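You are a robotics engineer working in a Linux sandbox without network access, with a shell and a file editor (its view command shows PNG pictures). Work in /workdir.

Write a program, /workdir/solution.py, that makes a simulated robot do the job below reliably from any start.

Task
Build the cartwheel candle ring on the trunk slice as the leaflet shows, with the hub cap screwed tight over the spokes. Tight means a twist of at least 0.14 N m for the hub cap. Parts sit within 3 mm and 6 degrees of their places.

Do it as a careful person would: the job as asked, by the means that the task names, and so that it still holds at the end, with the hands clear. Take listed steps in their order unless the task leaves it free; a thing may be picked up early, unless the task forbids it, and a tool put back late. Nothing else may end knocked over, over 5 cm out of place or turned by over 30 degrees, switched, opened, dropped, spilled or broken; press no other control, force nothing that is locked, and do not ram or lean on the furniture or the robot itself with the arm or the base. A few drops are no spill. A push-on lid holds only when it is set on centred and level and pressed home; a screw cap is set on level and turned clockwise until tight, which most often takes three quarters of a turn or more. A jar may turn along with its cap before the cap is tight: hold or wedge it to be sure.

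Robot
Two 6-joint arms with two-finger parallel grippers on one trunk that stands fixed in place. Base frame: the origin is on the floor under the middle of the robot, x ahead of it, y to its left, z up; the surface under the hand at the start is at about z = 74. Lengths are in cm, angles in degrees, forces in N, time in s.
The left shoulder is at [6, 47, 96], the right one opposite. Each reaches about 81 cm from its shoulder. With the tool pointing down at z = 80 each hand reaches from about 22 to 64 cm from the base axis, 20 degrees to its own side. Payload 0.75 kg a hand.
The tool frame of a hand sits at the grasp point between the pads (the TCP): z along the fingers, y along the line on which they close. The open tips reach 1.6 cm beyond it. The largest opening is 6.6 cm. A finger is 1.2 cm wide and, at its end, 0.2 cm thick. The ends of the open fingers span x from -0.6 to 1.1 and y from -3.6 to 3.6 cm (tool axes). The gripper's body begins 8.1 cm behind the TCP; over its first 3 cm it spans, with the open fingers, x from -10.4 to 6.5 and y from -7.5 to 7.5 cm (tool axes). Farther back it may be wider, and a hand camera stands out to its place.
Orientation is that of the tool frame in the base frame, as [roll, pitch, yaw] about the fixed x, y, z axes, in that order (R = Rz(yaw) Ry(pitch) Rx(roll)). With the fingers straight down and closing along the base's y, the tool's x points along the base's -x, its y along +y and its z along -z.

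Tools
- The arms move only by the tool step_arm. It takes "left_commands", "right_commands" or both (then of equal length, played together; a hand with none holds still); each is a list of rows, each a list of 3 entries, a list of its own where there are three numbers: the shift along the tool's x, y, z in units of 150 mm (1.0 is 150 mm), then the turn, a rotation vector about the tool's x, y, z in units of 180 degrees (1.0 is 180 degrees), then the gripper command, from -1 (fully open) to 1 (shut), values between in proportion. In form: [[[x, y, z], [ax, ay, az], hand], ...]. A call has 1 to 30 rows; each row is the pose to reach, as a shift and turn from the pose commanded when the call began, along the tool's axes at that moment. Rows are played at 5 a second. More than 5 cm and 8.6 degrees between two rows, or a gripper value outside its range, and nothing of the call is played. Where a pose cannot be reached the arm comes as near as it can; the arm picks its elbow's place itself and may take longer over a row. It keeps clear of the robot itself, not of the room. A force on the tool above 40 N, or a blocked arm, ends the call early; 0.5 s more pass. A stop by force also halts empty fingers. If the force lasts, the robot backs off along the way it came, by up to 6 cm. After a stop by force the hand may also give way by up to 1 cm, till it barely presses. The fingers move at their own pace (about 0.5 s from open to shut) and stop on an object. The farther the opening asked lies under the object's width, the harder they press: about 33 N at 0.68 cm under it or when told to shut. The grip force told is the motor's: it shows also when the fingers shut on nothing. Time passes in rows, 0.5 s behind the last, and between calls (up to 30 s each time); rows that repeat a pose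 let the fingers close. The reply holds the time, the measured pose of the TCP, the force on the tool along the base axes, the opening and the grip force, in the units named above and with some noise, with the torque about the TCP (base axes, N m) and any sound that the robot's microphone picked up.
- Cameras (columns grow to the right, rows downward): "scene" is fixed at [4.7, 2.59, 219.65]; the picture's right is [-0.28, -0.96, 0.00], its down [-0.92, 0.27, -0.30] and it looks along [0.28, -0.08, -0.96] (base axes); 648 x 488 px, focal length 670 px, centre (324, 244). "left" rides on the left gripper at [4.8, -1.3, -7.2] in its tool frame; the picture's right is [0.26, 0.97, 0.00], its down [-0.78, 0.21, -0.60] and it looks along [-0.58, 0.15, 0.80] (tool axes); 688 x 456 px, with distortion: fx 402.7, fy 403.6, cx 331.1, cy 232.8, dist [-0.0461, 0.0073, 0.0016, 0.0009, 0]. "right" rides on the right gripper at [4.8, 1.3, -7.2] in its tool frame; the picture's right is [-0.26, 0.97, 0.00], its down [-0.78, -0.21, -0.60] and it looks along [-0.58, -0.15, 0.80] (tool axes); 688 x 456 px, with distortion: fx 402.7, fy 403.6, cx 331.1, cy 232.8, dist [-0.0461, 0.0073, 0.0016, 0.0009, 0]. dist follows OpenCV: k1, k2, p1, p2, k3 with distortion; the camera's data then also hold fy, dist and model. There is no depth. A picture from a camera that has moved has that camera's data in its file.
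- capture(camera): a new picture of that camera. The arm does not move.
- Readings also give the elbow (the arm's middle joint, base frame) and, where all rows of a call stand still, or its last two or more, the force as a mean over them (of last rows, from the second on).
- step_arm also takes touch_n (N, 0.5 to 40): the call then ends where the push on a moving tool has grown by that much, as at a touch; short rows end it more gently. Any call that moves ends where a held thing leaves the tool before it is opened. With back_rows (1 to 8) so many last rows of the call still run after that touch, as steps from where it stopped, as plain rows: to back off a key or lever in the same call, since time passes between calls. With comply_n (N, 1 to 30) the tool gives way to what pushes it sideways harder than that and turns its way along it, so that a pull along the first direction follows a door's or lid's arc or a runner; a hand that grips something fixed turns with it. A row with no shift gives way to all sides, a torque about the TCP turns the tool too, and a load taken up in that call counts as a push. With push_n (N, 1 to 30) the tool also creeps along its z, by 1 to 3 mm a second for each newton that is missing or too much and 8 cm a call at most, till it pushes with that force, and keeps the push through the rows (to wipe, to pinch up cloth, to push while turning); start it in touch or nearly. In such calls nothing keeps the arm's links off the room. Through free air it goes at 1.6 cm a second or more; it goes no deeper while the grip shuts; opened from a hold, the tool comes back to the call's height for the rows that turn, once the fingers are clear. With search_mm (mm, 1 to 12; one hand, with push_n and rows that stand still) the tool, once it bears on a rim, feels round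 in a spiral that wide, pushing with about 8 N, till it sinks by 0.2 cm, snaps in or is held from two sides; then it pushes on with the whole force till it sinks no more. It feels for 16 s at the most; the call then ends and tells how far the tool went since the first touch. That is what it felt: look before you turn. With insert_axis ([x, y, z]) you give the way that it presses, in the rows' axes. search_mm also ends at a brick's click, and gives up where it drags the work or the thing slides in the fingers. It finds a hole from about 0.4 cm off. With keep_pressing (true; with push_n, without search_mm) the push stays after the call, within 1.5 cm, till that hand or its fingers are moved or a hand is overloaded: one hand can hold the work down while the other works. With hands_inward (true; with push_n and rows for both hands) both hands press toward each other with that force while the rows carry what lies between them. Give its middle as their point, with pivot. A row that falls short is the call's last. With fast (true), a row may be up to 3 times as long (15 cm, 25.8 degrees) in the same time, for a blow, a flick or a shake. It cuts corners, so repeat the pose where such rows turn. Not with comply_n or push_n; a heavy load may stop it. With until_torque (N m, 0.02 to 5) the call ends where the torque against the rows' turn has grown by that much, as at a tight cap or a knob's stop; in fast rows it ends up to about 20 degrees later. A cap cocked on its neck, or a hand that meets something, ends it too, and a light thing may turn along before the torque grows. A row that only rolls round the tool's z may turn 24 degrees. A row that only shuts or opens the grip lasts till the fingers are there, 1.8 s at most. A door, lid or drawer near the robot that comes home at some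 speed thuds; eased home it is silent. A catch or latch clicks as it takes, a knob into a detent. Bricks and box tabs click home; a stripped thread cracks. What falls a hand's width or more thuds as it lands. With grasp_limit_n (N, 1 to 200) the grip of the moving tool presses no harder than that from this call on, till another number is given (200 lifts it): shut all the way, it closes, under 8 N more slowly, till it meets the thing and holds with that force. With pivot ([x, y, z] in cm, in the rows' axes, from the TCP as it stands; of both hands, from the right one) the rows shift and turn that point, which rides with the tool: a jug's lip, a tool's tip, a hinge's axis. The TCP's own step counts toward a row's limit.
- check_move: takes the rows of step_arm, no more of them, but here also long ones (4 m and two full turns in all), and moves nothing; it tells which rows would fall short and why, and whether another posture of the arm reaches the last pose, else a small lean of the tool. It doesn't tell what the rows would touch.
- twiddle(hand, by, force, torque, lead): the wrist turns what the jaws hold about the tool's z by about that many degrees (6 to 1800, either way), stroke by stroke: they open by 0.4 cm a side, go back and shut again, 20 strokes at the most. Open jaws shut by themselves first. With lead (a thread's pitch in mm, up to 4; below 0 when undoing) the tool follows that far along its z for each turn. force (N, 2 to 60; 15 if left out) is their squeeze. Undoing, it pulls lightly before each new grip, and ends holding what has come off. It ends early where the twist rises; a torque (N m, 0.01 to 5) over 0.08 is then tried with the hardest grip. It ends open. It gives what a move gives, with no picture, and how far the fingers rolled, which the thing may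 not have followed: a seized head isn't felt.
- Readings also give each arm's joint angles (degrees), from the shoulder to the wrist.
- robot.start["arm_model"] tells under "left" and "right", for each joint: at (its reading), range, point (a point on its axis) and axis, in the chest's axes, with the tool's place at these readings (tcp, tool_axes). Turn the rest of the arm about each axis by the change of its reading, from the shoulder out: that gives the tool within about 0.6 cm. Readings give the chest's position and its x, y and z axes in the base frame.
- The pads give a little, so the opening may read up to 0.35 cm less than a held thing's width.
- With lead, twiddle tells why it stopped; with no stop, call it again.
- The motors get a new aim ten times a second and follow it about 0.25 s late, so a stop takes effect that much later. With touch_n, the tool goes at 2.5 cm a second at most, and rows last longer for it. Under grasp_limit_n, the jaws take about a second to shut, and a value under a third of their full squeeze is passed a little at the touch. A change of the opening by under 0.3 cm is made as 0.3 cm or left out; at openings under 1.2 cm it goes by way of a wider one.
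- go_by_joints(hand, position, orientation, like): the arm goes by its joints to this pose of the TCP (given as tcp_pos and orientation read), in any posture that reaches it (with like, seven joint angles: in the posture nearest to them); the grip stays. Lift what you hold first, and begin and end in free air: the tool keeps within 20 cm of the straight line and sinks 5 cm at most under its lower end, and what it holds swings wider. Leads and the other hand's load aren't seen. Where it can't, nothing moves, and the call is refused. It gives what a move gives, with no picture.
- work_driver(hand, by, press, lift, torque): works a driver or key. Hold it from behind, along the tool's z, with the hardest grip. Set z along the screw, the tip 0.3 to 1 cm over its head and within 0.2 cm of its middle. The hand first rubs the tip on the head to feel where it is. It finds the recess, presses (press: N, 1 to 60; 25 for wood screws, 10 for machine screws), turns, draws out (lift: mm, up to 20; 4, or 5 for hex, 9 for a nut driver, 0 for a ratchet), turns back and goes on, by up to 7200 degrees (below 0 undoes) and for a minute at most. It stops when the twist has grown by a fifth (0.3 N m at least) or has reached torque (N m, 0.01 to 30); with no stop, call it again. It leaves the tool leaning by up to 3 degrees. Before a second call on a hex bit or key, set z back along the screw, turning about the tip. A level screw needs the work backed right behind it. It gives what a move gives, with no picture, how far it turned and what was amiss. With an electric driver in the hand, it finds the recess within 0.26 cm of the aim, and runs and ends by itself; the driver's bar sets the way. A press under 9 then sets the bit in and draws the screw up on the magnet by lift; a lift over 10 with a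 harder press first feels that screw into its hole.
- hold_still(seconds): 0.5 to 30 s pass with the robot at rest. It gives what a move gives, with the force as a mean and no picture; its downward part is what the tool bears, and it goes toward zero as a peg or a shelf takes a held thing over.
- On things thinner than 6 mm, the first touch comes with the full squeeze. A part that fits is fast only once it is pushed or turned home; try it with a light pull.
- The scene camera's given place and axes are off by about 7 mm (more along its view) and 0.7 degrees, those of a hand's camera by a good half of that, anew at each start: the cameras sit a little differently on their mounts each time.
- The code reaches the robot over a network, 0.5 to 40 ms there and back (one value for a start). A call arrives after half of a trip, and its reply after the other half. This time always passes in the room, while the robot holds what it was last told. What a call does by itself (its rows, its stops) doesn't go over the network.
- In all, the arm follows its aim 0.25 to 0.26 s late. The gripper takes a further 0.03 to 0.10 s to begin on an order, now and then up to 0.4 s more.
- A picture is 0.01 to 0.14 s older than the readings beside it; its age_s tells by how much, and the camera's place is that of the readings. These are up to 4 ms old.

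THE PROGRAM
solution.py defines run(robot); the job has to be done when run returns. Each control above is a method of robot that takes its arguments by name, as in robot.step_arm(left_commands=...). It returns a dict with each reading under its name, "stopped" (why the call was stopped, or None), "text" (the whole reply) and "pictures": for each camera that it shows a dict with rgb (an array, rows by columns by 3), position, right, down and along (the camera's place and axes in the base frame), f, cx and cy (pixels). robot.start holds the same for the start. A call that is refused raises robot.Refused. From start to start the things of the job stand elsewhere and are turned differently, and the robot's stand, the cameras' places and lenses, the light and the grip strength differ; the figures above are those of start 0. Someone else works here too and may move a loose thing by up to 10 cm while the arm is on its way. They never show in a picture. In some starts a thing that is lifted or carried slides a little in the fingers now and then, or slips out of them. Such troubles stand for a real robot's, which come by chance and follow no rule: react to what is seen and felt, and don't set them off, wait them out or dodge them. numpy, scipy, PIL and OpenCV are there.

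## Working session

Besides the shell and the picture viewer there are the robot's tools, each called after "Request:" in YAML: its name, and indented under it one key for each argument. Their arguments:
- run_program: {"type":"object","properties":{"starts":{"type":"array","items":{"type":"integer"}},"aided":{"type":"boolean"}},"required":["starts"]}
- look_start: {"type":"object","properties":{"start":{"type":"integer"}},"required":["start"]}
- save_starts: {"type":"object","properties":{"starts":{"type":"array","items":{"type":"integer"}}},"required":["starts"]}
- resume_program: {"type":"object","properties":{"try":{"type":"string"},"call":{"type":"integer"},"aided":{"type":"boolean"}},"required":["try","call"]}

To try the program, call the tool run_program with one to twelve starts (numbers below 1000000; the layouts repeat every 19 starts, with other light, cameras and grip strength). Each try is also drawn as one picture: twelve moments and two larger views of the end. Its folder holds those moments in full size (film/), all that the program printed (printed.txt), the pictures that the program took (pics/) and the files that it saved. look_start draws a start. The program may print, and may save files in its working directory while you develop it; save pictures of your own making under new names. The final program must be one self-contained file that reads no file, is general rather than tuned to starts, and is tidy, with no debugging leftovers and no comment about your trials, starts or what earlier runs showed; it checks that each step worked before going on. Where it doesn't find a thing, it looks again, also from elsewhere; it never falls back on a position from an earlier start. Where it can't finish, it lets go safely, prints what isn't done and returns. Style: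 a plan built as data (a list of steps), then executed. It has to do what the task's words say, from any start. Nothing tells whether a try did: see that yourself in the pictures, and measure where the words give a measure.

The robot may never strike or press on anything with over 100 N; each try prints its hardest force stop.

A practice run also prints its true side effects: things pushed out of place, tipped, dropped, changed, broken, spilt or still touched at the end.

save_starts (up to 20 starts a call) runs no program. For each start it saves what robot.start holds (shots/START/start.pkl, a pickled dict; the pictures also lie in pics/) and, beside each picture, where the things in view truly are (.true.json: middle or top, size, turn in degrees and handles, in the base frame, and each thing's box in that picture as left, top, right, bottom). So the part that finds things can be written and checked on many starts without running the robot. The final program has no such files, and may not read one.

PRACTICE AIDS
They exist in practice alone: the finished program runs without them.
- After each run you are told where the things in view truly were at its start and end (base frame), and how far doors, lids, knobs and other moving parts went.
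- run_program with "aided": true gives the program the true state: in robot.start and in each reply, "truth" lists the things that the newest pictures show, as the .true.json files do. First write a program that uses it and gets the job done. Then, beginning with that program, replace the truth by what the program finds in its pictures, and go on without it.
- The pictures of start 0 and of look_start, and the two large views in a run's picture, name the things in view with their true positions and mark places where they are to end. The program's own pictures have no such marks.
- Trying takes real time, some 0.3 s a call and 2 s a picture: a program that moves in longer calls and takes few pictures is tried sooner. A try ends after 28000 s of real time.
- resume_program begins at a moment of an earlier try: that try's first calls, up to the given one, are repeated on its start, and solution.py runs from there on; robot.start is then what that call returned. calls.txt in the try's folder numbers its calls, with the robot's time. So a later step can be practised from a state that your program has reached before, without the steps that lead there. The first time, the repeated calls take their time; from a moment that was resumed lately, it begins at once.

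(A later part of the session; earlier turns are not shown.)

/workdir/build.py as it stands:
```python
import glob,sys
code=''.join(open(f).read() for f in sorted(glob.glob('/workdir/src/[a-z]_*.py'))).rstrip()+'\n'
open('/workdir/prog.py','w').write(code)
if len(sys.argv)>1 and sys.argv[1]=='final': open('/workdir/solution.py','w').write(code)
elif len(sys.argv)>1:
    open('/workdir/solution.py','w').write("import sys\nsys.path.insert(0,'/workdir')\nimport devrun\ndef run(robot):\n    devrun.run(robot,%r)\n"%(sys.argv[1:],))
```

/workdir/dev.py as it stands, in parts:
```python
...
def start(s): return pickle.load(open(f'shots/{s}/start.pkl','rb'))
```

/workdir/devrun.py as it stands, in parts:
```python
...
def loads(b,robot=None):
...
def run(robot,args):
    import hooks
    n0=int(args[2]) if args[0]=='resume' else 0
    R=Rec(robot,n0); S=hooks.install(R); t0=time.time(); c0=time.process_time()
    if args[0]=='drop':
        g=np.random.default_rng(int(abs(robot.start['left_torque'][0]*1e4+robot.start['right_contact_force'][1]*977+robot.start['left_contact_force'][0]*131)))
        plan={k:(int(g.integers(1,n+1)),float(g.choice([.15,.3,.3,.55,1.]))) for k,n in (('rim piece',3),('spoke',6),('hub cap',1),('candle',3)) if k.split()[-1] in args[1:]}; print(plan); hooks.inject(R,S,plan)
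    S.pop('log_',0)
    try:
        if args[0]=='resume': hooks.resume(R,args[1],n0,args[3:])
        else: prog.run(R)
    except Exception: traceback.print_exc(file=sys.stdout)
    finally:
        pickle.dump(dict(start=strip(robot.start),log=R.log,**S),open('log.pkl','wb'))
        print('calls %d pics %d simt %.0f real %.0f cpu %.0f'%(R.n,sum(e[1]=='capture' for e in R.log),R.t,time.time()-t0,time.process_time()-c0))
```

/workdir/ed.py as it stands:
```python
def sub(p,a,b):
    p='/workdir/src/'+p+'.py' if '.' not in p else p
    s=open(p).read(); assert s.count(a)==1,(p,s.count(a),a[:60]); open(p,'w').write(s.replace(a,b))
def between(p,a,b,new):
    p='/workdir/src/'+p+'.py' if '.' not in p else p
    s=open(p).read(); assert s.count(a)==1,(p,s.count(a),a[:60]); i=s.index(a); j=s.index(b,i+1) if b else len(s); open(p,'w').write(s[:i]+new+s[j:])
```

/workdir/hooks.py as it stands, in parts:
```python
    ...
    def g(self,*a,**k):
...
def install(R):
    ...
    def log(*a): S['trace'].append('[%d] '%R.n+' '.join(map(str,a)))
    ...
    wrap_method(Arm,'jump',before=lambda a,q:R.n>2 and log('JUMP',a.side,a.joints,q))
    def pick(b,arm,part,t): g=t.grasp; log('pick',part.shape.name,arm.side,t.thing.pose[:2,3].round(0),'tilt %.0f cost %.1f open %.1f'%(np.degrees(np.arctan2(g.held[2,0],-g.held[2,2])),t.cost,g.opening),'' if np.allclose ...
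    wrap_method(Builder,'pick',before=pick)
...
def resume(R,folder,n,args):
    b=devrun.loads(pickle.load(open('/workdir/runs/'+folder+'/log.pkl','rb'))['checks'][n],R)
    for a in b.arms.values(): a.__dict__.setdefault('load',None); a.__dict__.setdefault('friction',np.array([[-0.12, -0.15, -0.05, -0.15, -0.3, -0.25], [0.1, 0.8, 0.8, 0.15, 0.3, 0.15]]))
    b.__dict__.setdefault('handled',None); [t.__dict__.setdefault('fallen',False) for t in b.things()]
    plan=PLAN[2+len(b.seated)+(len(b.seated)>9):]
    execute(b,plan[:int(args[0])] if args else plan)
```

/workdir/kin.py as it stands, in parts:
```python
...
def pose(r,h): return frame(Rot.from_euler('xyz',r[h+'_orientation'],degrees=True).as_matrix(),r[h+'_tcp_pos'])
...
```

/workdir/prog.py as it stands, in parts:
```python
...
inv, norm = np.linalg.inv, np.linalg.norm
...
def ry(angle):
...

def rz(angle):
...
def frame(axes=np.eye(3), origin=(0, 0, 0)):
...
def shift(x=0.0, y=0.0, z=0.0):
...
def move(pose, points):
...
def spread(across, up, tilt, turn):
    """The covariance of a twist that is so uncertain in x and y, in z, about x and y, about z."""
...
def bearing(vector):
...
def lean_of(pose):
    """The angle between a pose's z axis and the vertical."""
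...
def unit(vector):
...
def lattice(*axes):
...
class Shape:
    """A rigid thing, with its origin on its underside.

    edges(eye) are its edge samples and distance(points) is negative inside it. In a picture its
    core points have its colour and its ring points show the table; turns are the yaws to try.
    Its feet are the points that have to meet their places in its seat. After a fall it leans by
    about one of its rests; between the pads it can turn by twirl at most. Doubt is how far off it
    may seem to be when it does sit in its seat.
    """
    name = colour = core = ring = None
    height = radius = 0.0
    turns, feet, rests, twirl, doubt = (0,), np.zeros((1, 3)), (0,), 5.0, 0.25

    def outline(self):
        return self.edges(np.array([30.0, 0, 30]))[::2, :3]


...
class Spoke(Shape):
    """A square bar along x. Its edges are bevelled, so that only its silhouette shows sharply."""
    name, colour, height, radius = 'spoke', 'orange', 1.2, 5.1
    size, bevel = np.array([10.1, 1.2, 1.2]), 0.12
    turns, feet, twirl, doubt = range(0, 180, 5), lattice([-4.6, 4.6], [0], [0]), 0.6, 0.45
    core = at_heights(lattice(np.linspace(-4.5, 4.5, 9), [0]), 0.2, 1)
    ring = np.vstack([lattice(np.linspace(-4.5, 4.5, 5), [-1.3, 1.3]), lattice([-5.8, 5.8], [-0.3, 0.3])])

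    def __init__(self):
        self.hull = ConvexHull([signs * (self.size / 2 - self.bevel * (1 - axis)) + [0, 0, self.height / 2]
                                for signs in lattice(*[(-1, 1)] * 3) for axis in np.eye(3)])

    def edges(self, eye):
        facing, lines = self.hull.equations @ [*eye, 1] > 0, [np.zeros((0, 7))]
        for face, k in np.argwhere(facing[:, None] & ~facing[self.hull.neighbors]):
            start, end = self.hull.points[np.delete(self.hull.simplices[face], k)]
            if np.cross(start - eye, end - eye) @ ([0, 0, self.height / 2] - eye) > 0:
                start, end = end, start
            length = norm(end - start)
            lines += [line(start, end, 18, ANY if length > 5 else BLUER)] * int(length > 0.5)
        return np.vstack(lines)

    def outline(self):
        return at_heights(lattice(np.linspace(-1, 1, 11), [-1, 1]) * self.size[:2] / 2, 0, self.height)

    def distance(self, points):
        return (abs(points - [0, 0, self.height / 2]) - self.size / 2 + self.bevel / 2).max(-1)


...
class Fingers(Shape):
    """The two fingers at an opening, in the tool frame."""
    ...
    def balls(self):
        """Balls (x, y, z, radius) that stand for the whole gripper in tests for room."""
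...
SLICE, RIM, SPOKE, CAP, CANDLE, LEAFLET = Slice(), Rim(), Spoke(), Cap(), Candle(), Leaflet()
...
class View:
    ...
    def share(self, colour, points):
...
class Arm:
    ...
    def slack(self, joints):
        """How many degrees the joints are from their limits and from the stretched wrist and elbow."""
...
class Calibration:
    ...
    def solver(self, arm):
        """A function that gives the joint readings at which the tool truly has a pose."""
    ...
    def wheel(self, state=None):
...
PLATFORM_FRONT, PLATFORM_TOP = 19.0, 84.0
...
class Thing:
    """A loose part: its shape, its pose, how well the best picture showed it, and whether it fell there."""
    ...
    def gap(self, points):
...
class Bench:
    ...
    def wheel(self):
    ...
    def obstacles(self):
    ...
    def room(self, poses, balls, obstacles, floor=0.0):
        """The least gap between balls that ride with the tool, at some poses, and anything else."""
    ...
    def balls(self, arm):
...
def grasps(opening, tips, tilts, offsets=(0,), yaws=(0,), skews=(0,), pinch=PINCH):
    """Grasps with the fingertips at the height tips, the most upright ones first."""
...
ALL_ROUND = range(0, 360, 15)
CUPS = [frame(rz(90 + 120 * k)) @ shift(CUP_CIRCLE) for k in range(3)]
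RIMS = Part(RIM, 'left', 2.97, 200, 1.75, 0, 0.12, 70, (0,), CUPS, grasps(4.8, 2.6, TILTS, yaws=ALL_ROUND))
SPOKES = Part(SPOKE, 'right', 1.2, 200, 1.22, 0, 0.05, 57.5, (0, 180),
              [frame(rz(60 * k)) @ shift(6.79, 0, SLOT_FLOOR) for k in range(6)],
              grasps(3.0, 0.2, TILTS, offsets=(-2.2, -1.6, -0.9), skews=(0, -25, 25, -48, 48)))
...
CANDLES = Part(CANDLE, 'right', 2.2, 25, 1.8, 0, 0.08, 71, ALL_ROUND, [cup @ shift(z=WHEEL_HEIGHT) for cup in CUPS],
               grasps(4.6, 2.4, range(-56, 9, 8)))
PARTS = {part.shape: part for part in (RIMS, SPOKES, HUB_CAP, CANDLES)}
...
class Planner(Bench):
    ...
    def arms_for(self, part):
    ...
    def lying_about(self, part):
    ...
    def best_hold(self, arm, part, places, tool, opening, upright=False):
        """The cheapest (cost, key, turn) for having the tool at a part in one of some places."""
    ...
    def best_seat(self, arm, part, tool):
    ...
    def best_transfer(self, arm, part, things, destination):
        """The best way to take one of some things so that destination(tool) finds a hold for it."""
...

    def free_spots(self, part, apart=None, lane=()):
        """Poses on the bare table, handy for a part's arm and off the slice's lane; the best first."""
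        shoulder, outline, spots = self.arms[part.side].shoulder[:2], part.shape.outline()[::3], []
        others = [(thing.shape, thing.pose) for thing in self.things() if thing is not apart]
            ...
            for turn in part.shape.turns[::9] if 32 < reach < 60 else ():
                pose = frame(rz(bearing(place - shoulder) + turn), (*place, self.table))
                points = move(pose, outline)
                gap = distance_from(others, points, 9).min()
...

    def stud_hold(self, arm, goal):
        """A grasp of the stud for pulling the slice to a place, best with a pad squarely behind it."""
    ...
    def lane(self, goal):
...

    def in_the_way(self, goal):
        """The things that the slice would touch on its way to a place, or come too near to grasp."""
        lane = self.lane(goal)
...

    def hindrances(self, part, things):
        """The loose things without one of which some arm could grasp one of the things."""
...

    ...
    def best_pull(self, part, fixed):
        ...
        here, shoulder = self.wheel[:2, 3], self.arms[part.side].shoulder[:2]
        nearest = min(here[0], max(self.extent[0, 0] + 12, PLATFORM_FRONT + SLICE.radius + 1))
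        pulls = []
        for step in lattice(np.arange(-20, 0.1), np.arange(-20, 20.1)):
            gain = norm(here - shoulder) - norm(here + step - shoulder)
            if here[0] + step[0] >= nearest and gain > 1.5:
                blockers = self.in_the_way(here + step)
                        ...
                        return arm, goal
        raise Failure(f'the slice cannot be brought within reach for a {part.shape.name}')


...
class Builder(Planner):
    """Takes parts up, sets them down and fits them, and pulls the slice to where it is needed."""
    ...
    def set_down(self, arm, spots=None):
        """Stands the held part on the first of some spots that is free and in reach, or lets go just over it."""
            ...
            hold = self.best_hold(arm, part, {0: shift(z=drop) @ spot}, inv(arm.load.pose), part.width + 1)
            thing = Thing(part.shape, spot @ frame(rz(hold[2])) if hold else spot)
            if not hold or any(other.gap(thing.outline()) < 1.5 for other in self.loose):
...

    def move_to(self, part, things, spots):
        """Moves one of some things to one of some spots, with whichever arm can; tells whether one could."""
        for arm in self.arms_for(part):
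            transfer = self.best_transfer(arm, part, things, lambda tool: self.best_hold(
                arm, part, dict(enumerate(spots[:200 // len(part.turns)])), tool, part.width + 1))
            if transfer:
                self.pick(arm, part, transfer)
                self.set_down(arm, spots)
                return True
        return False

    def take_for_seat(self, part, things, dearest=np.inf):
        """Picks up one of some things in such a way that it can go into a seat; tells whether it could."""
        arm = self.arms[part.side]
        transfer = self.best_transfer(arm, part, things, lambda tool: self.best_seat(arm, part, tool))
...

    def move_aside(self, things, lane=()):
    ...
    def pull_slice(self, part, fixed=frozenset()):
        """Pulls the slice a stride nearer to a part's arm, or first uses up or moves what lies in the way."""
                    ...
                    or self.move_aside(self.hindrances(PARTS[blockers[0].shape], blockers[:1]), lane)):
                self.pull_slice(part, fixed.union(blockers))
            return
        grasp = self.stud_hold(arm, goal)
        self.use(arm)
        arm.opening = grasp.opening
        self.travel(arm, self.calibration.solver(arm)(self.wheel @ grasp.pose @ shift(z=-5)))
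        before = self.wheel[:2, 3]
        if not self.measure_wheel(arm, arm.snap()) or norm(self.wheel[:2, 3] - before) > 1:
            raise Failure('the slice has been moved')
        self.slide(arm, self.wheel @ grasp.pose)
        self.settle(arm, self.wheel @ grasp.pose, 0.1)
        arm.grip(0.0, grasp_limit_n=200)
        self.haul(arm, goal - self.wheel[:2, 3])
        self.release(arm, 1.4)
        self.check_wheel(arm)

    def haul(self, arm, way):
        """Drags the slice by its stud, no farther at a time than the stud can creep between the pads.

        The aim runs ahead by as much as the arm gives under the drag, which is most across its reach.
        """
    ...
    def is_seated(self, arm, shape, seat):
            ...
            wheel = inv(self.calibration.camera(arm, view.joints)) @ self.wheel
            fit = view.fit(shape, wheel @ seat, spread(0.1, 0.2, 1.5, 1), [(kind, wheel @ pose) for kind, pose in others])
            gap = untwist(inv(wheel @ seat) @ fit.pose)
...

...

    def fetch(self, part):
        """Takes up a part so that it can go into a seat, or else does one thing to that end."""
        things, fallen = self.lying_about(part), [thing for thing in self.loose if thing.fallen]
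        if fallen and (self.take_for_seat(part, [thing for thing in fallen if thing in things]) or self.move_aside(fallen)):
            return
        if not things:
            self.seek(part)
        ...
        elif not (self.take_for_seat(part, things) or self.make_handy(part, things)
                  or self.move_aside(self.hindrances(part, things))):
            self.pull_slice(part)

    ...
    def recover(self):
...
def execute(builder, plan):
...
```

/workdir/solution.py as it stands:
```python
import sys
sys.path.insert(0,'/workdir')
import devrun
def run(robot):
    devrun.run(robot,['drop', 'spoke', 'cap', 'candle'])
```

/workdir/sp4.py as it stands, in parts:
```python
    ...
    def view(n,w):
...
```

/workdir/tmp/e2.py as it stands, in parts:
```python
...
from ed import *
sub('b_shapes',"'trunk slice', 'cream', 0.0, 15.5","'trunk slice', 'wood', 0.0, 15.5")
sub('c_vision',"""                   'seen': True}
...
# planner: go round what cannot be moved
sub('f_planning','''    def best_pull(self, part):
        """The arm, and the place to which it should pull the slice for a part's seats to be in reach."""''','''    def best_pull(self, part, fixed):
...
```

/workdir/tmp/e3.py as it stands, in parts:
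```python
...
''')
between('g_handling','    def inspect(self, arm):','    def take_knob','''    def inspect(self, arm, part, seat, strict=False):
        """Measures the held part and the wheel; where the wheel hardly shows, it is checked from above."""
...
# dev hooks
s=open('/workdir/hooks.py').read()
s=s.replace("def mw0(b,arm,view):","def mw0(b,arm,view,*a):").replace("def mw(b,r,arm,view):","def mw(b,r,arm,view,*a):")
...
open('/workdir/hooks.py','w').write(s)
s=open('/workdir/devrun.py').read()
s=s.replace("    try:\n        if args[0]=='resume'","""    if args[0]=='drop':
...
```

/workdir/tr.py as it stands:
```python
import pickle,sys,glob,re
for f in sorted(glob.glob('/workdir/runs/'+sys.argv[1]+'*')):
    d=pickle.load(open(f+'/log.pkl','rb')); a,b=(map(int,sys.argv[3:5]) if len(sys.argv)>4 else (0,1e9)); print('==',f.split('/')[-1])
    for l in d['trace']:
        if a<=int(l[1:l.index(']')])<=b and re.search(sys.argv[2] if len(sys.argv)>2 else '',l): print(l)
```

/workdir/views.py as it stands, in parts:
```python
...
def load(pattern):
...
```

```bash
cd /workdir && python3 - <<'E'
from ed import *
# overhang
sub('b_shapes','''    about one of its rests; between the pads it can turn by twirl at most. Doubt is how far off it
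    may seem to be when it does sit in its seat.
    """
    name = colour = core = ring = None
    height = radius = 0.0
    turns, feet, rests, twirl, doubt = (0,), np.zeros((1, 3)), (0,), 5.0, 0.25''','''    about one of its rests; between the pads it can turn by twirl at most. When it sits in its seat
    it may seem to be off by doubt, but it never covers the patches beyond its ends.
    """
    name = colour = core = ring = None
    height = radius = 0.0
    turns, feet, rests, twirl, doubt, beyond = (0,), np.zeros((1, 3)), (0,), 5.0, 0.25, ()''')
sub('b_shapes','''    ring = np.vstack([lattice(np.linspace(-4.5, 4.5, 5), [-1.3, 1.3]), lattice([-5.8, 5.8], [-0.3, 0.3])])
''','''    ring = np.vstack([lattice(np.linspace(-4.5, 4.5, 5), [-1.3, 1.3]), lattice([-5.8, 5.8], [-0.3, 0.3])])
    beyond = [lattice([5.45 * end, 5.6 * end], [-0.3, 0, 0.3], [1.25]) for end in (1, -1)]
''')
sub('g_handling','''            fit = view.fit(shape, wheel @ seat, spread(0.1, 0.2, 1.5, 1),''','''            if any(view.share(shape.colour, move(wheel @ seat, patch)) > 0.6 for patch in shape.beyond):
                break
            fit = view.fit(shape, wheel @ seat, spread(0.1, 0.2, 1.5, 1),''')
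# lying candles
sub('f_planning',"grasps(4.6, 2.4, range(-56, 9, 8)))","grasps(4.6, 2.4, [*range(-88, 9, 8), *range(48, 89, 8)]))")
sub('f_planning',"CUPS = [","CROSSWISE = frame(rz(90) @ ry(90), (0, -CANDLE.height / 2, CANDLE.radius))  # A candle lying on its side.\nCUPS = [")
sub('f_planning',"def free_spots(self, part, apart=None, lane=()):","def free_spots(self, part, apart=None, lane=(), attitude=np.eye(4)):")
sub('f_planning',"(*place, self.table))\n                points","(*place, self.table)) @ attitude\n                points")
sub('g_handling',"thing = Thing(part.shape, spot @ frame(rz(hold[2])) if hold else spot)","thing = Thing(part.shape, spot @ frame(rz(hold[2])) if hold else spot, fallen=lean_of(spot) > 45)")
between('g_handling',"    def move_to(self","    def take_for_seat",'''    def move_to(self, part, things, spots):
        """Moves one of some things to one of some spots, with whichever arm can; tells whether one could."""
        for arm in self.arms_for(part):
            near = sorted(spots, key=lambda spot: max(norm(spot[:2, 3] - arm.shoulder[:2]), 60))
            places = dict(enumerate(near[:200 // len(part.turns)]))
            transfer = self.best_transfer(arm, part, things,
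                                          lambda tool: self.best_hold(arm, part, places, tool, part.width + 1))
            if transfer:
                self.pick(arm, part, transfer)
                self.set_down(arm, near)
                return True
        return False

''')
sub('g_handling','''        things, fallen = self.lying_about(part), [thing for thing in self.loose if thing.fallen]
        if fallen and (self.take_for_seat(part, [thing for thing in fallen if thing in things]) or self.move_aside(fallen)):
            return
        if not things:''','''        things = self.lying_about(part)
        if any(self.pick_up_fallen(part, thing) for thing in self.loose if thing.fallen):
            return
        if not things:''')
sub('g_handling','''    def fetch(self, part):''','''    def pick_up_fallen(self, part, thing):
        """Takes a fallen thing for a seat, stands it on the table, or first turns a lying candle crosswise."""
        return (thing.shape is part.shape and self.take_for_seat(part, [thing]) or self.move_aside([thing])
                or thing.shape is CANDLE and self.move_to(CANDLES, [thing], self.free_spots(CANDLES, thing, (), CROSSWISE)))

    def fetch(self, part):''')
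# pulling away
sub('g_handling','''                  or self.move_aside(self.hindrances(part, things))):''','''                  or self.move_aside(self.hindrances(part, things)) or self.make_room(things)):''')
sub('g_handling','''                self.pull_slice(part, fixed.union(blockers))
            return
        grasp = self.stud_hold(arm, goal)
''','''                self.pull_slice(part, fixed.union(blockers))
        else:
            self.drag(arm, goal)

    def make_room(self, things):
        """Draws the slice away from one of some things that lies right beside it; tells whether it could."""
        here = self.wheel[:2, 3]
        crowded = [thing for thing in things if 0 < self.gaps_to_slice(thing, here)[0] + 1.5 < 4]
        for turn, thing, arm in itertools.product((0, 25, -25, 50, -50), crowded, self.arms.values()):
            goal = here + 4 * rz(bearing(here - thing.pose[:2, 3]) + turn)[:2, 0]
            if self.may_lie_at(goal) and not self.in_the_way(goal) and self.stud_hold(arm, goal) \\
                    and abs(unit(goal - here) @ unit(arm.shoulder[:2] - here)) > 0.7:
                self.drag(arm, goal)
                return True
        return False

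    def drag(self, arm, goal):
        """Takes the slice by its stud and draws it a stride toward a place."""
        grasp = self.stud_hold(arm, goal)
''')
between('f_planning',"    def in_the_way","    def hindrances",'''    def gaps_to_slice(self, thing, goal):
        """The gap between a thing and the slice, at stations of the slice's way to a place."""
        return norm(thing.outline()[:, None, :2] - self.lane(goal), axis=2).min(0) - SLICE.radius

    def in_the_way(self, goal):
        """The things that the slice would touch on its way to a place, or come too near to grasp."""
        gaps = {thing: self.gaps_to_slice(thing, goal) for thing in self.loose}
        return [thing for thing, gap in gaps.items() if gap.min() < min(gap[0] - 0.2, 2.8)]

    def may_lie_at(self, goal):
        """Whether a place is no nearer than the slice may come to the table's edge and the robot."""
        return goal[0] >= min(self.wheel[0, 3], max(self.extent[0, 0] + 12, PLATFORM_FRONT + SLICE.radius + 1))

''')
sub('f_planning','''        nearest = min(here[0], max(self.extent[0, 0] + 12, PLATFORM_FRONT + SLICE.radius + 1))
''','')
sub('f_planning',"if here[0] + step[0] >= nearest and gain > 1.5:","if gain > 1.5 and self.may_lie_at(here + step):")
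sub('/workdir/hooks.py',"['checks'][n],R)\n","['checks'][n+.5*('rec' in args)],R)\n")
sub('/workdir/hooks.py',"    execute(b,plan[:int(args[0])] if args else plan)","    if 'rec' in args: b.recover()\n    execute(b,plan[:int(args[0])] if args else plan)")
E
cat kinsim.py; python3 build.py; python3 - <<'E'
import pickle,devrun,time,numpy as np
from prog import *
class Done(Exception): pass
def pick(b,arm,part,t): g=t.grasp; print('  pick',part.shape.name,arm.side,'tilt %.0f cost %.1f'%(np.degrees(np.arctan2(g.held[2,0],-g.held[2,2])),t.cost),[f.function for f in __import__('inspect').stack()[1:4]]); raise Done
def drag(b,arm,goal): print('  drag',arm.side,b.wheel[:2,3],goal); raise Done
Builder.pick=pick; Builder.drag=drag
for s,part in ((62,CANDLES),(69,CANDLES),(72,CANDLES),(78,CANDLES),(66,SPOKES)):
    d=pickle.load(open('runs/029_start%d/log.pkl'%s,'rb')); n=[int(l[1:l.index(']')]) for l in d['trace'] if 'cannot be brought' in l][0]
    b=devrun.loads(d['checks'][n],None); print(s,n,[(t.shape.name,t.pose[:3,3].round(1),round(lean_of(t.pose)),t.fallen) for t in b.loose]); t0=time.time()
    try: b.fetch(part)
    except (Done,Failure) as e: print('  ',e,'%.1f s'%(time.time()-t0))
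E
```

```text
"""Planner-only simulation on the 19 layouts: perfect vision and motion."""
from views import *
import time, layouts
class B(Builder):
    def __init__(s,n,jitter=0):
        class R: start=start(n)
        Builder.__init__(s,R); s.ev=[]; T=truths(n); rng=np.random.default_rng(jitter*100+n)
        W=[t for sh,t in T if sh is SLICE][0]; s.calibration.state[48:]=*W[:3,3],bearing(W[:,0]); s.w0=W
        for sh,t in T:
            if sh is LEAFLET: s.leaflet=Thing(sh,t)
            elif sh is not SLICE: s.note(Thing(sh,t,1))
        s.T=T
        x0=min(t.outline()[:,0].min() for t in s.loose)-2.5; y0=min(W[1,3]-66,min(t.outline()[:,1].min() for t in s.loose)-4)
        s.extent=np.array([[x0,y0],[x0+69,y0+135]]); s.leaflet=s.leaflet or Thing(LEAFLET,shift(max(x0+55.5,W[0,3]+27),W[1,3],74))
        for a in s.arms.values(): a.joints=a.inverse(s.parking(a))
        s.active=s.arms['left']
    def drive(s,arm,route,**k):
        for q in route:
            if arm.slack(q)<-1: s.ev.append('!slack%.0f'%arm.slack(q))
        arm.joints=arm.aim=route[-1]
    def take_stock(s,*a): pass
    def measure_thing(s,*a): pass
    def look(s,*a): pass
    def measure_wheel(s,*a): return True
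    def is_seated(s,*a): return True
    def push_on(s,arm,step,pace): s.drive(arm,[s.calibration.solver(arm)(shift(*step)@s.hand(arm))])
    def holds(s,*a): return True
    def survey(s,*a,**k): raise SystemExit('survey')
    def pick(s,arm,part,t):
        g=t.grasp; s.ev.append('%s%+.0f%s'%('RSKC'[list(PARTS).index(part.shape)],np.degrees(np.arctan2(-g.held[2,0],-g.held[2,2])),'~' if not np.allclose(g.pose,g.held) else '')); Builder.pick(s,arm,part,t)
    def set_down(s,*a): s.ev[-1]='('+s.ev[-1]+')'; Builder.set_down(s,*a)
    def haul(s,arm,way):
        st=s.hand(arm); d=unit(way); c=abs(d@[-st[1,1],st[0,1]]); k=min(norm(way),2.6/max(c,.35)); s.drive(arm,[s.calibration.solver(arm)(shift(*k*d)@st)]); s.calibration.unsettle(0,0,shift(*k*d)@s.wheel); s.note_='c%.1f t%.0f r%.1f'%(c,180-lean_of(st),d@unit(arm.shoulder[:2]-st[:2,3]))
    def pull_slice(s,part):
        w=s.wheel; Builder.pull_slice(s,part); d=(s.wheel-w)[:2,3]
        if norm(d)>.1: s.ev.append('PULL%s[%.0f,%.0f %s]'%(s.active.side[0],*d,s.note_))
def grip(a,o,**k): a.opening=o; a.width=o or 1.5
Arm.grip=grip; Arm.snap=lambda a,*k:None
if __name__=='__main__':
    ims=[]
    for n in map(int,sys.argv[1:] or range(19)):
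        t=time.time(); b=B(n); assert len(b.loose)==13
        try:
            for st in PLAN[2:-1]:
                if st.arguments: b.fit(*st.arguments)
        except Failure as e: b.ev.append('FAIL %s'%e); ims.append(layouts.draw(b.obstacles(),str(n)))
        print(n,' '.join(b.ev),'%.0fs'%(time.time()-t),flush=True)
    if ims: cv2.imwrite('tmp/a.png',tile(ims,4))
62 643 [('candle', array([ 53.6, -18. ,  75.2]), 89, True)]
  pick candle right tilt 88 cost 20.0 ['move_to', 'pick_up_fallen', '<genexpr>']
    2.5 s
69 599 [('candle', array([ 57.8, -23.9,  75. ]), 89, True)]
  pick candle right tilt 80 cost 18.9 ['move_to', 'pick_up_fallen', '<genexpr>']
    2.6 s
72 653 [('candle', array([50.8, -3.9, 78.3]), 69, True)]
   the slice cannot be brought within reach for a candle 6.1 s
78 526 [('candle', array([ 36.8, -11.9,  82.8]), 109, True)]
  pick candle right tilt -80 cost 16.8 ['move_to', 'pick_up_fallen', '<genexpr>']
    2.4 s
66 535 [('candle', array([ 40.2, -48.9,  73.9]), 0, False), ('hub cap', array([ 38. , -40.3,  73.9]), 0, False), ('candle', array([ 71.6, -30.5,  73.8]), 0, False), ('spoke', array([ 51.8, -17.4,  73.9]), 0, False), ('candle', array([ 62.9, -41.6,  73.8]), 0, False)]
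  drag right [41.59 -4.  ] [42.46 -0.1 ]
    13.7 s
```

```bash
cd /workdir && python3 - <<'E'
import pickle,devrun,time,numpy as np
from prog import *
d=pickle.load(open('runs/029_start72/log.pkl','rb')); b=devrun.loads(d['checks'][653],None); t=b.loose[0]; print(t.pose,move(inv(b.wheel)@t.pose,np.array([[0,0,0],[0,0,7.2]])))
tilt=lambda g:np.degrees(np.arctan2(g.held[2,0],-g.held[2,2]))
for arm in b.arms.values():
  sol=b.calibration.solver(arm)
  for g in sorted(grasps(4.6,2.4,range(-120,121,8)),key=tilt):
    if g.opening>4: continue
    r=[(round(b.room([p,p@shift(z=-2),p@shift(z=-5)],Fingers(g.opening).balls(),[o for o in b.obstacles() if o[1] is not t.pose]),2),k) for k in ALL_ROUND for p in [t.pose@frame(rz(k))@g.pose] if min(arm.slack(sol(p)),arm.slack(sol(shift(z=3.8)@p)))>2]
    if r: print(arm.side,round(tilt(g)),max(r))
print([l for l in d['trace'] if 'HUNT' in l][-6:], sorted(d['hunts']))
E
cat hunttest.py 2>/dev/null | head -30; ls *.py
```

```text
[[-0.36 -0.14 -0.92 50.84]
 [ 0.05 -0.99  0.13 -3.89]
 [-0.93  0.01  0.36 78.31]
 [ 0.    0.    0.    1.  ]] [[ 7.21 -6.35  0.92]
 [ 2.17 -1.93  3.55]]
left -80 (np.float64(-0.46), 45)
left -72 (np.float64(0.35), 30)
left -64 (np.float64(-0.18), 30)
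left -56 (np.float64(-0.16), 15)
left -48 (np.float64(-0.68), 15)
left -40 (np.float64(-0.44), 0)
left -32 (np.float64(-0.49), 0)
left -24 (np.float64(-1.12), 0)
left -16 (np.float64(-2.0), 0)
left 16 (np.float64(-1.2), 180)
left 24 (np.float64(-0.49), 180)
left 32 (np.float64(-0.42), 180)
left 40 (np.float64(-0.13), 195)
left 48 (np.float64(0.11), 210)
left 56 (np.float64(0.24), 210)
left 64 (np.float64(0.33), 210)
left 72 (np.float64(-0.39), 225)
left 80 (np.float64(-0.42), 225)
right -104 (np.float64(-1.09), 315)
right -96 (np.float64(-0.69), 315)
right -88 (np.float64(-0.51), 315)
right -80 (np.float64(-0.57), 345)
right -72 (np.float64(-0.62), 345)
right -64 (np.float64(-0.67), 345)
right -56 (np.float64(-0.48), 0)
right -48 (np.float64(-0.46), 0)
right -40 (np.float64(-0.44), 0)
right -32 (np.float64(-0.49), 0)
right -24 (np.float64(-1.12), 0)
right -16 (np.float64(-2.0), 0)
right -8 (np.float64(-2.64), 90)
right 8 (np.float64(-1.93), 210)
right 16 (np.float64(-1.2), 180)
right 24 (np.float64(-0.49), 180)
right 32 (np.float64(-0.42), 180)
right 40 (np.float64(-0.13), 195)
right 48 (np.float64(-0.46), 180)
right 56 (np.float64(-0.48), 180)
right 64 (np.float64(-0.66), 165)
right 72 (np.float64(-0.53), 135)
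right 80 (np.float64(-0.52), 135)
right 88 (np.float64(-0.65), 135)
right 96 (np.float64(-0.81), 150)
right 104 (np.float64(-1.51), 135)
['[381] HUNT missing False', '[496] HUNT hub cap [ 50.39 -21.72  86.19]', '[502] HUNT missing False', '[623] HUNT candle [41.52  3.95 88.73]', '[629] HUNT fallen [50.84 -3.89 78.31] lean 69', '[629] HUNT missing False'] [629]
build.py
calls.py
capan.py
cgeo.py
dev.py
devrun.py
e1.py
ed.py
err.py
err2.py
exp1.py
geo_finger.py
geo_finger2.py
geo_parts.py
geo_slice.py
halfseat.py
hooks.py
kin.py
kinsim.py
lagdata.py
lagfit.py
layouts.py
loadtest.py
locktest.py
lying.py
ov.py
pk1.py
prog.py
pulls.py
refit.py
rp.py
seatstat.py
slicetest.py
solution.py
sp1.py
sp2.py
sp3.py
sp4.py
spgeo.py
spgeo2.py
stock2.py
stocktest.py
tile.py
tint.py
tq.py
tr.py
views.py
vis0.py
zoom.py
```

```bash
cd /workdir && python3 - <<'E'
from ed import *
between('g_handling',"    def take_for_seat","    def move_aside",'''    def take_for_seat(self, part, things, dearest=np.inf, arm=None):
        """Picks up one of some things in such a way that it can go into a seat; tells whether it could."""
        arm = arm or self.arms[part.side]
        transfer = self.best_transfer(arm, part, things, lambda tool: self.best_seat(arm, part, tool))
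        if transfer and transfer.cost < dearest:
            self.pick(arm, part, transfer)
            return True
        return False

''')
between('g_handling',"    def pick_up_fallen","    def fetch",'''    def pick_up_fallen(self, part, thing):
        """Takes a fallen thing for a seat, stands it on the table, or first turns a lying candle crosswise."""
        if thing.shape is part.shape and any(self.take_for_seat(part, [thing], arm=arm) for arm in self.arms_for(part)):
            return True
        return self.move_aside([thing]) or thing.shape is CANDLE and self.move_to(
            CANDLES, [thing], self.free_spots(CANDLES, thing, attitude=CROSSWISE))

''')
E
python3 build.py; cat > fetchtest.py <<'E'
import pickle,devrun,time,numpy as np,sys
from prog import *
class Done(Exception): pass
def pick(b,arm,part,t): g=t.grasp; print('  pick',part.shape.name,arm.side,'tilt %.0f cost %.1f'%(np.degrees(np.arctan2(g.held[2,0],-g.held[2,2])),t.cost),[f.function for f in __import__('inspect').stack()[1:4]]); raise Done
def drag(b,arm,goal): print('  drag',arm.side,b.wheel[:2,3],goal); raise Done
Builder.pick=pick; Builder.drag=drag
for s,part in ((62,CANDLES),(69,CANDLES),(72,CANDLES),(78,CANDLES)):
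    d=pickle.load(open('runs/029_start%d/log.pkl'%s,'rb')); n=[int(l[1:l.index(']')]) for l in d['trace'] if 'cannot be brought' in l][0]
    b=devrun.loads(d['checks'][n],None); print(s,n,[(t.shape.name,t.pose[:3,3].round(1),round(lean_of(t.pose)),t.fallen) for t in b.loose]); t0=time.time()
    try: b.fetch(part)
    except (Done,Failure) as e: print('  ',e,'%.1f s'%(time.time()-t0))
E
python3 fetchtest.py; python3 build.py resume 029_start62 643
```

```text
62 643 [('candle', array([ 53.6, -18. ,  75.2]), 89, True)]
  pick candle right tilt 88 cost 20.0 ['move_to', 'pick_up_fallen', '<genexpr>']
    2.6 s
69 599 [('candle', array([ 57.8, -23.9,  75. ]), 89, True)]
  pick candle right tilt 80 cost 18.9 ['move_to', 'pick_up_fallen', '<genexpr>']
    2.7 s
72 653 [('candle', array([50.8, -3.9, 78.3]), 69, True)]
  pick candle left tilt 48 cost 10.8 ['take_for_seat', '<genexpr>', 'pick_up_fallen']
    0.3 s
78 526 [('candle', array([ 36.8, -11.9,  82.8]), 109, True)]
  pick candle left tilt 64 cost 12.9 ['take_for_seat', '<genexpr>', 'pick_up_fallen']
    0.3 s
```

Request:
resume_program:
  try: "029_start62"
  call: 643

```text
start 62: the program ran to its end; ended at 1111 s after 60 calls; force stops 0; side effects: none; picture: runs/030_start62/film.png
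truly, at the start (base frame, cm): trunk slice middle [51.1, 1.6, 77.5], turned -87.0 degrees; rim piece middle [33.6, 34.2, 76.0], turned 2.0 degrees; red candle middle [51.6, -44.9, 77.6], turned 102.0 degrees; rim piece middle [44.5, 31.6, 76.0], turned -3.0 degrees; red candle middle [37.6, -38.0, 77.6], turned -101.0 degrees; rim piece middle [61.4, 31.8, 76.0], turned -14.0 degrees; red candle middle [45.8, -40.3, 77.6], turned -165.0 degrees; wheel spoke middle [37.7, -26.1, 74.6], turned -99.0 degrees; wheel spoke middle [50.3, -23.8, 74.6], turned 137.0 degrees; wheel spoke middle [31.0, -26.9, 74.6], turned 97.0 degrees; wheel spoke middle [54.5, -33.5, 74.6], turned -167.0 degrees; wheel spoke middle [42.9, -50.6, 74.6], turned 26.0 degrees; wheel spoke middle [67.7, -24.7, 74.6], turned -151.0 degrees; hub cap middle [71.5, -41.6, 75.3], turned 2.0 degrees
truly, at the end (base frame, cm): trunk slice middle [40.8, -3.1, 77.5], turned -91.0 degrees; rim piece middle [50.1, -3.2, 79.4], turned -1.0 degrees; red candle middle [52.7, -3.2, 83.2], turned 115.0 degrees; rim piece middle [36.3, 5.1, 79.4], turned 119.0 degrees; red candle middle [34.8, -13.2, 83.2], turned -72.0 degrees; rim piece middle [36.1, -11.0, 79.4], turned -121.0 degrees; red candle middle [35.0, 7.3, 83.2], turned -166.0 degrees; wheel spoke middle [34.9, -6.3, 79.0], turned -150.0 degrees; wheel spoke middle [46.7, -6.5, 79.0], turned 149.0 degrees; wheel spoke middle [35.0, 0.5, 79.0], turned 149.0 degrees; wheel spoke middle [40.7, -9.8, 79.0], turned -90.0 degrees; wheel spoke middle [40.9, 3.8, 79.0], turned 89.0 degrees; wheel spoke middle [46.7, 0.3, 79.0], turned -151.0 degrees; hub cap middle [40.8, -3.1, 81.0], turned 102.0 degrees
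fit candle 3 of 3: the candle lies elsewhere now
the candle ring is built
calls 703 pics 20 simt 1111 real 82 cpu 7
```

```bash
cd /workdir && python3 tr.py 030_start62 | cut -c1-140 | head -32; python3 - <<'E'
from ed import *
sub('/workdir/devrun.py',"    n0=int(args[2]) if args[0]=='resume' else 0\n","""    if args[0]=='auto':
        for a in args[1:]:
            a=a.split(':'); r=[e[3] for e in pickle.load(open('/workdir/runs/'+a[0]+'/log.pkl','rb'))['log'] if e[0]<=int(a[1]) and 'right_tcp_pos' in e[3]][-1]
            if abs(r['t']-robot.start['t'])<3: args=['resume']+a; break
    n0=int(args[2]) if args[0]=='resume' else 0
""")
E
python3 build.py auto 029_start69:599 029_start72:653 029_start78:526 029_start66:535:1 029_start72:369:2:rec
```

```text
== 030_start62
[643] checkpoint candle 12 t 0
[643] pick candle right [ 54. -18.] tilt 88 cost 20.0 open 4.6 
[647]     thing (0.07 0.00 0.18|0.0 -0.1 -0.0) dz 1.15 score 0.56
[651]     settled (-0.26 -0.12 0.37|0.1 -0.5 -0.0)
[654]   load 3 w 2.05 (0.15 -0.02 -0.13|-0.1 0.7 0.0) score 0.69/22
[654] set down
[663] checkpoint candle 12 t 1049
[663] pick candle right [ 52. -45.] tilt -48 cost 9.5 open 4.6 
[665] FAIL the candle lies elsewhere now
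[665] recover
[668] wheel at [40.55 -3.17 77.48 28.93]
[668] HUNT candle [ 51.96 -44.67  75.08]
[670]   wheel by colour True
[672]   wheel by colour True
[674] HUNT fallen [ 51.01 -44.86  75.05] lean 89
[674] HUNT missing False
[674] checkpoint candle 12 t 1069
[674] pick candle right [ 51. -45.] tilt -48 cost 9.4 open 4.6 
[678]     thing (-0.09 0.03 0.01|0.0 -0.1 -0.0) dz 1.16 score 0.48
[680]     settled (-0.07 0.07 0.02|-0.1 -0.0 0.2)
[683]   load 2 w 2.05 (-0.05 -0.02 0.00|0.2 0.2 -0.2) score 0.51/23
[683]  insert at 64
[685]   load 2 w 2.05 (0.01 0.01 0.13|0.1 0.0 -0.1) score 0.41/19
[688]     gap -0.02 0.10 2.03 F 3
[690]     gap 0.04 0.09 1.32 F 3
[691]     gap 0.05 -0.02 0.03 F 6
[696]  seated True (0.02 0.01 0.00|-0.1 -0.2 0.0) score 0.50/32
[698]  seated True (0.04 0.01 0.04|0.0 0.1 0.0) score 0.42/29
[700]  seated True (0.01 0.01 0.03|0.0 -0.2 0.0) score 0.48/31
[702]  seated True (0.00 -0.00 0.02|-0.2 -0.2 -0.0) score 0.49/31
```

Request:
resume_program:
  try: "029_start69"
  call: 599

```text
start 69: the program ran to its end; ended at 1022 s after 55 calls; force stops 0; side effects: none; picture: runs/031_start69/film.png
truly, at the start (base frame, cm): trunk slice middle [49.5, 4.7, 77.5], turned -95.0 degrees; rim piece middle [32.1, 35.9, 76.0], turned 0.0 degrees; red candle middle [57.1, -48.4, 77.6], turned -122.0 degrees; rim piece middle [46.2, 37.0, 76.0], turned -8.0 degrees; red candle middle [42.3, -23.8, 77.6], turned -153.0 degrees; rim piece middle [59.2, 39.5, 76.0], turned -173.0 degrees; red candle middle [40.0, -16.1, 77.6], turned -91.0 degrees; wheel spoke middle [27.2, -7.5, 74.6], turned -94.0 degrees; wheel spoke middle [34.5, -35.6, 74.6], turned 115.0 degrees; wheel spoke middle [46.1, -35.4, 74.6], turned 1.0 degrees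; wheel spoke middle [68.5, -27.2, 74.6], turned 9.0 degrees; wheel spoke middle [42.5, -43.1, 74.6], turned 128.0 degrees; wheel spoke middle [55.2, -23.8, 74.6], turned 54.0 degrees; hub cap middle [69.1, -39.8, 75.3], turned -141.0 degrees
truly, at the end (base frame, cm): trunk slice middle [39.2, -2.9, 77.5], turned -95.0 degrees; rim piece middle [34.0, -10.5, 79.4], turned -125.0 degrees; red candle middle [51.1, -3.8, 83.2], turned -63.0 degrees; rim piece middle [48.5, -3.6, 79.4], turned -5.0 degrees; red candle middle [32.5, -12.6, 83.2], turned -129.0 degrees; rim piece middle [35.2, 5.5, 79.4], turned 115.0 degrees; red candle middle [34.2, 7.8, 83.2], turned -151.0 degrees; wheel spoke middle [33.2, -5.7, 79.0], turned 25.0 degrees; wheel spoke middle [44.8, -6.7, 79.0], turned 146.0 degrees; wheel spoke middle [45.4, 0.1, 79.0], turned 25.0 degrees; wheel spoke middle [39.8, 3.9, 79.0], turned 86.0 degrees; wheel spoke middle [33.7, 1.0, 79.0], turned -34.0 degrees; wheel spoke middle [38.7, -9.6, 79.0], turned 85.0 degrees; hub cap middle [39.2, -2.9, 81.0], turned -54.0 degrees
the candle ring is built
calls 654 pics 17 simt 1022 real 84 cpu 5
```

Request:
resume_program:
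  try: "029_start72"
  call: 653

```text
start 72: the program ran to its end; ended at 1132 s after 30 calls; force stops 0; side effects: none; picture: runs/032_start72/film.png
truly, at the start (base frame, cm): trunk slice middle [45.0, 5.3, 77.5], turned -91.0 degrees; rim piece middle [27.1, 40.2, 76.0], turned -4.0 degrees; red candle middle [23.8, 5.6, 77.6], turned -152.0 degrees; rim piece middle [40.1, 34.3, 76.0], turned 4.0 degrees; red candle middle [45.7, -15.3, 77.6], turned -70.0 degrees; rim piece middle [56.0, 38.0, 76.0], turned -14.0 degrees; red candle middle [60.2, -15.1, 77.6], turned -111.0 degrees; wheel spoke middle [46.6, -38.4, 74.6], turned 170.0 degrees; wheel spoke middle [31.1, -48.3, 74.6], turned -132.0 degrees; wheel spoke middle [53.5, -20.1, 74.6], turned 1.0 degrees; wheel spoke middle [29.1, -17.0, 74.6], turned -167.0 degrees; wheel spoke middle [39.0, -29.3, 74.6], turned 2.0 degrees; wheel spoke middle [68.3, -24.8, 74.6], turned -165.0 degrees; hub cap middle [26.8, -32.0, 75.3], turned 15.0 degrees
truly, at the end (base frame, cm): trunk slice middle [41.5, -2.3, 77.5], turned -87.0 degrees; rim piece middle [50.8, -1.8, 79.4], turned 3.0 degrees; red candle middle [36.2, -12.9, 83.2], turned -148.0 degrees; rim piece middle [37.3, -10.6, 79.4], turned -117.0 degrees; red candle middle [35.0, 7.6, 83.2], turned -39.0 degrees; rim piece middle [36.4, 5.5, 79.4], turned 123.0 degrees; red candle middle [53.4, -1.6, 83.2], turned -17.0 degrees; wheel spoke middle [35.1, 1.0, 79.6], turned 153.0 degrees; wheel spoke middle [41.1, 4.6, 79.0], turned 93.0 degrees; wheel spoke middle [41.9, -9.0, 79.0], turned 93.0 degrees; wheel spoke middle [35.8, -5.9, 79.0], turned -147.0 degrees; wheel spoke middle [47.6, -5.3, 79.0], turned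 -27.0 degrees; wheel spoke middle [47.1, 1.4, 79.0], turned -147.0 degrees; hub cap middle [41.5, -2.3, 81.0], turned 14.0 degrees
the candle ring is built
calls 683 pics 10 simt 1132 real 45 cpu 2
```

Request:
resume_program:
  try: "029_start78"
  call: 526

```text
start 78: the program ran to its end; ended at 1104 s after 159 calls; force stops 0; side effects: none; picture: runs/033_start78/film.png
truly, at the start (base frame, cm): trunk slice middle [38.0, 6.4, 77.5], turned 178.0 degrees; rim piece middle [27.4, 41.2, 76.0], turned -176.0 degrees; red candle middle [26.6, -20.2, 77.6], turned 134.0 degrees; rim piece middle [38.5, 39.5, 76.0], turned -3.0 degrees; red candle middle [51.0, -33.3, 77.6], turned -99.0 degrees; rim piece middle [53.8, 36.2, 76.0], turned -19.0 degrees; red candle middle [34.1, -28.7, 77.6], turned 142.0 degrees; wheel spoke middle [39.5, -13.8, 74.6], turned 9.0 degrees; wheel spoke middle [40.7, -36.2, 74.6], turned -168.0 degrees; wheel spoke middle [52.3, -14.7, 74.6], turned 151.0 degrees; wheel spoke middle [62.8, -37.7, 74.6], turned -122.0 degrees; wheel spoke middle [41.1, -23.6, 74.6], turned -16.0 degrees; wheel spoke middle [54.3, -28.4, 74.6], turned 168.0 degrees; hub cap middle [27.5, -46.0, 75.3], turned 6.0 degrees
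truly, at the end (base frame, cm): trunk slice middle [35.5, 0.1, 77.5], turned -179.0 degrees; rim piece middle [27.4, 4.7, 79.4], turned 151.0 degrees; red candle middle [45.7, 6.2, 83.2], turned -26.0 degrees; rim piece middle [43.5, 4.8, 79.4], turned 31.0 degrees; red candle middle [35.7, -11.7, 83.2], turned -97.0 degrees; rim piece middle [35.7, -9.2, 79.4], turned -89.0 degrees; red candle middle [25.2, 5.9, 83.2], turned -172.0 degrees; wheel spoke middle [32.3, -5.8, 79.0], turned 61.0 degrees; wheel spoke middle [39.0, -5.7, 79.0], turned -59.0 degrees; wheel spoke middle [28.8, 0.1, 79.0], turned -180.0 degrees; wheel spoke middle [32.1, 5.9, 79.0], turned -59.0 degrees; wheel spoke middle [38.8, 6.0, 79.0], turned 61.0 degrees; wheel spoke middle [42.3, 0.2, 79.0], turned 1.0 degrees; hub cap middle [35.5, 0.1, 81.0], turned 68.0 degrees
fit candle 3 of 3: the candle has been moved
the candle ring is built
calls 685 pics 64 simt 1104 real 219 cpu 22
```

Request:
resume_program:
  try: "029_start66"
  call: 535

```text
start 66: the program ran to its end; ended at 930 s after 59 calls; force stops 0; side effects: none; picture: runs/034_start66/film.png
truly, at the start (base frame, cm): trunk slice middle [53.0, -10.0, 77.5], turned -90.0 degrees; rim piece middle [38.1, 24.8, 76.0], turned 1.0 degrees; red candle middle [39.9, -48.8, 77.6], turned 43.0 degrees; rim piece middle [52.5, 23.3, 76.0], turned -6.0 degrees; red candle middle [62.6, -41.4, 77.6], turned 174.0 degrees; rim piece middle [64.6, 23.1, 76.0], turned 4.0 degrees; red candle middle [71.1, -30.3, 77.6], turned 31.0 degrees; wheel spoke middle [45.2, -62.8, 74.6], turned -166.0 degrees; wheel spoke middle [68.0, -36.8, 74.6], turned -175.0 degrees; wheel spoke middle [34.2, -7.5, 74.6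], turned 86.0 degrees; wheel spoke middle [61.0, -31.3, 74.6], turned 18.0 degrees; wheel spoke middle [55.2, -55.5, 74.6], turned 3.0 degrees; wheel spoke middle [46.8, -32.0, 74.6], turned 62.0 degrees; hub cap middle [37.8, -40.1, 75.3], turned 82.0 degrees
truly, at the end (base frame, cm): trunk slice middle [41.1, -1.1, 77.5], turned -90.0 degrees; rim piece middle [36.5, -9.1, 79.4], turned -120.0 degrees; red candle middle [39.9, -48.8, 77.6], turned 43.0 degrees; rim piece middle [36.5, 7.0, 79.4], turned 120.0 degrees; red candle middle [62.6, -41.4, 77.6], turned 174.0 degrees; rim piece middle [50.5, -1.1, 79.4], turned 0.0 degrees; red candle middle [71.1, -30.3, 77.6], turned 31.0 degrees; wheel spoke middle [47.1, -4.5, 79.0], turned 150.0 degrees; wheel spoke middle [41.2, 5.7, 79.0], turned -90.0 degrees; wheel spoke middle [47.0, 2.3, 79.0], turned 30.0 degrees; wheel spoke middle [35.3, 2.3, 79.0], turned 149.0 degrees; wheel spoke middle [41.2, -7.8, 79.0], turned 90.0 degrees; wheel spoke middle [35.3, -4.4, 79.0], turned 29.0 degrees; hub cap middle [37.8, -40.1, 75.3], turned 82.0 degrees
the candle ring is built
calls 594 pics 13 simt 930 real 134 cpu 18
```

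Request:
resume_program:
  try: "029_start72"
  call: 369

```text
start 72: the program ran to its end; ended at 691 s after 65 calls; force stops 0; side effects: none; picture: runs/035_start72/film.png
truly, at the start (base frame, cm): trunk slice middle [45.0, 5.3, 77.5], turned -91.0 degrees; rim piece middle [27.1, 40.2, 76.0], turned -4.0 degrees; red candle middle [23.8, 5.6, 77.6], turned -152.0 degrees; rim piece middle [40.1, 34.3, 76.0], turned 4.0 degrees; red candle middle [45.7, -15.3, 77.6], turned -70.0 degrees; rim piece middle [56.0, 38.0, 76.0], turned -14.0 degrees; red candle middle [60.2, -15.1, 77.6], turned -111.0 degrees; wheel spoke middle [46.6, -38.4, 74.6], turned 170.0 degrees; wheel spoke middle [31.1, -48.3, 74.6], turned -132.0 degrees; wheel spoke middle [53.5, -20.1, 74.6], turned 1.0 degrees; wheel spoke middle [29.1, -17.0, 74.6], turned -167.0 degrees; wheel spoke middle [39.0, -29.3, 74.6], turned 2.0 degrees; wheel spoke middle [68.3, -24.8, 74.6], turned -165.0 degrees; hub cap middle [26.8, -32.0, 75.3], turned 15.0 degrees
truly, at the end (base frame, cm): trunk slice middle [41.5, -2.2, 77.5], turned -87.0 degrees; rim piece middle [50.8, -1.7, 79.4], turned 3.0 degrees; red candle middle [23.8, 5.6, 77.6], turned -152.0 degrees; rim piece middle [37.3, -10.5, 79.4], turned -117.0 degrees; red candle middle [50.8, -49.2, 77.6], turned -118.0 degrees; rim piece middle [36.4, 5.6, 79.4], turned 123.0 degrees; red candle middle [60.2, -15.1, 77.6], turned -111.0 degrees; wheel spoke middle [35.5, 0.8, 79.0], turned 153.0 degrees; wheel spoke middle [31.1, -48.3, 74.6], turned -132.0 degrees; wheel spoke middle [41.9, -9.0, 79.0], turned 93.0 degrees; wheel spoke middle [35.9, -5.9, 79.0], turned -147.0 degrees; wheel spoke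 middle [47.6, -5.2, 79.0], turned -26.0 degrees; wheel spoke middle [47.2, 1.6, 79.0], turned -146.0 degrees; hub cap middle [26.8, -32.0, 75.3], turned 15.0 degrees; leaflet middle [74.9, 5.0, 87.3], turned -90.0 degrees
the candle ring is built
calls 434 pics 20 simt 691 real 86 cpu 5
```

```bash
cd /workdir && python3 - <<'E'
import cv2,glob,os,numpy as np
ims=[]
for r in ('030_start62','031_start69','032_start72','033_start78'):
    fs=sorted(glob.glob('runs/%s/pics/*.png'%r),key=lambda f:int(os.path.basename(f).split('_')[0]))
    ims.append(np.hstack([cv2.resize(cv2.imread(f),None,fx=.6,fy=.6,interpolation=cv2.INTER_AREA) for f in fs[-3:]]))
cv2.imwrite('tmp/a.png',np.vstack(ims))
E
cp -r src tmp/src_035
```

```text
(no output)
```

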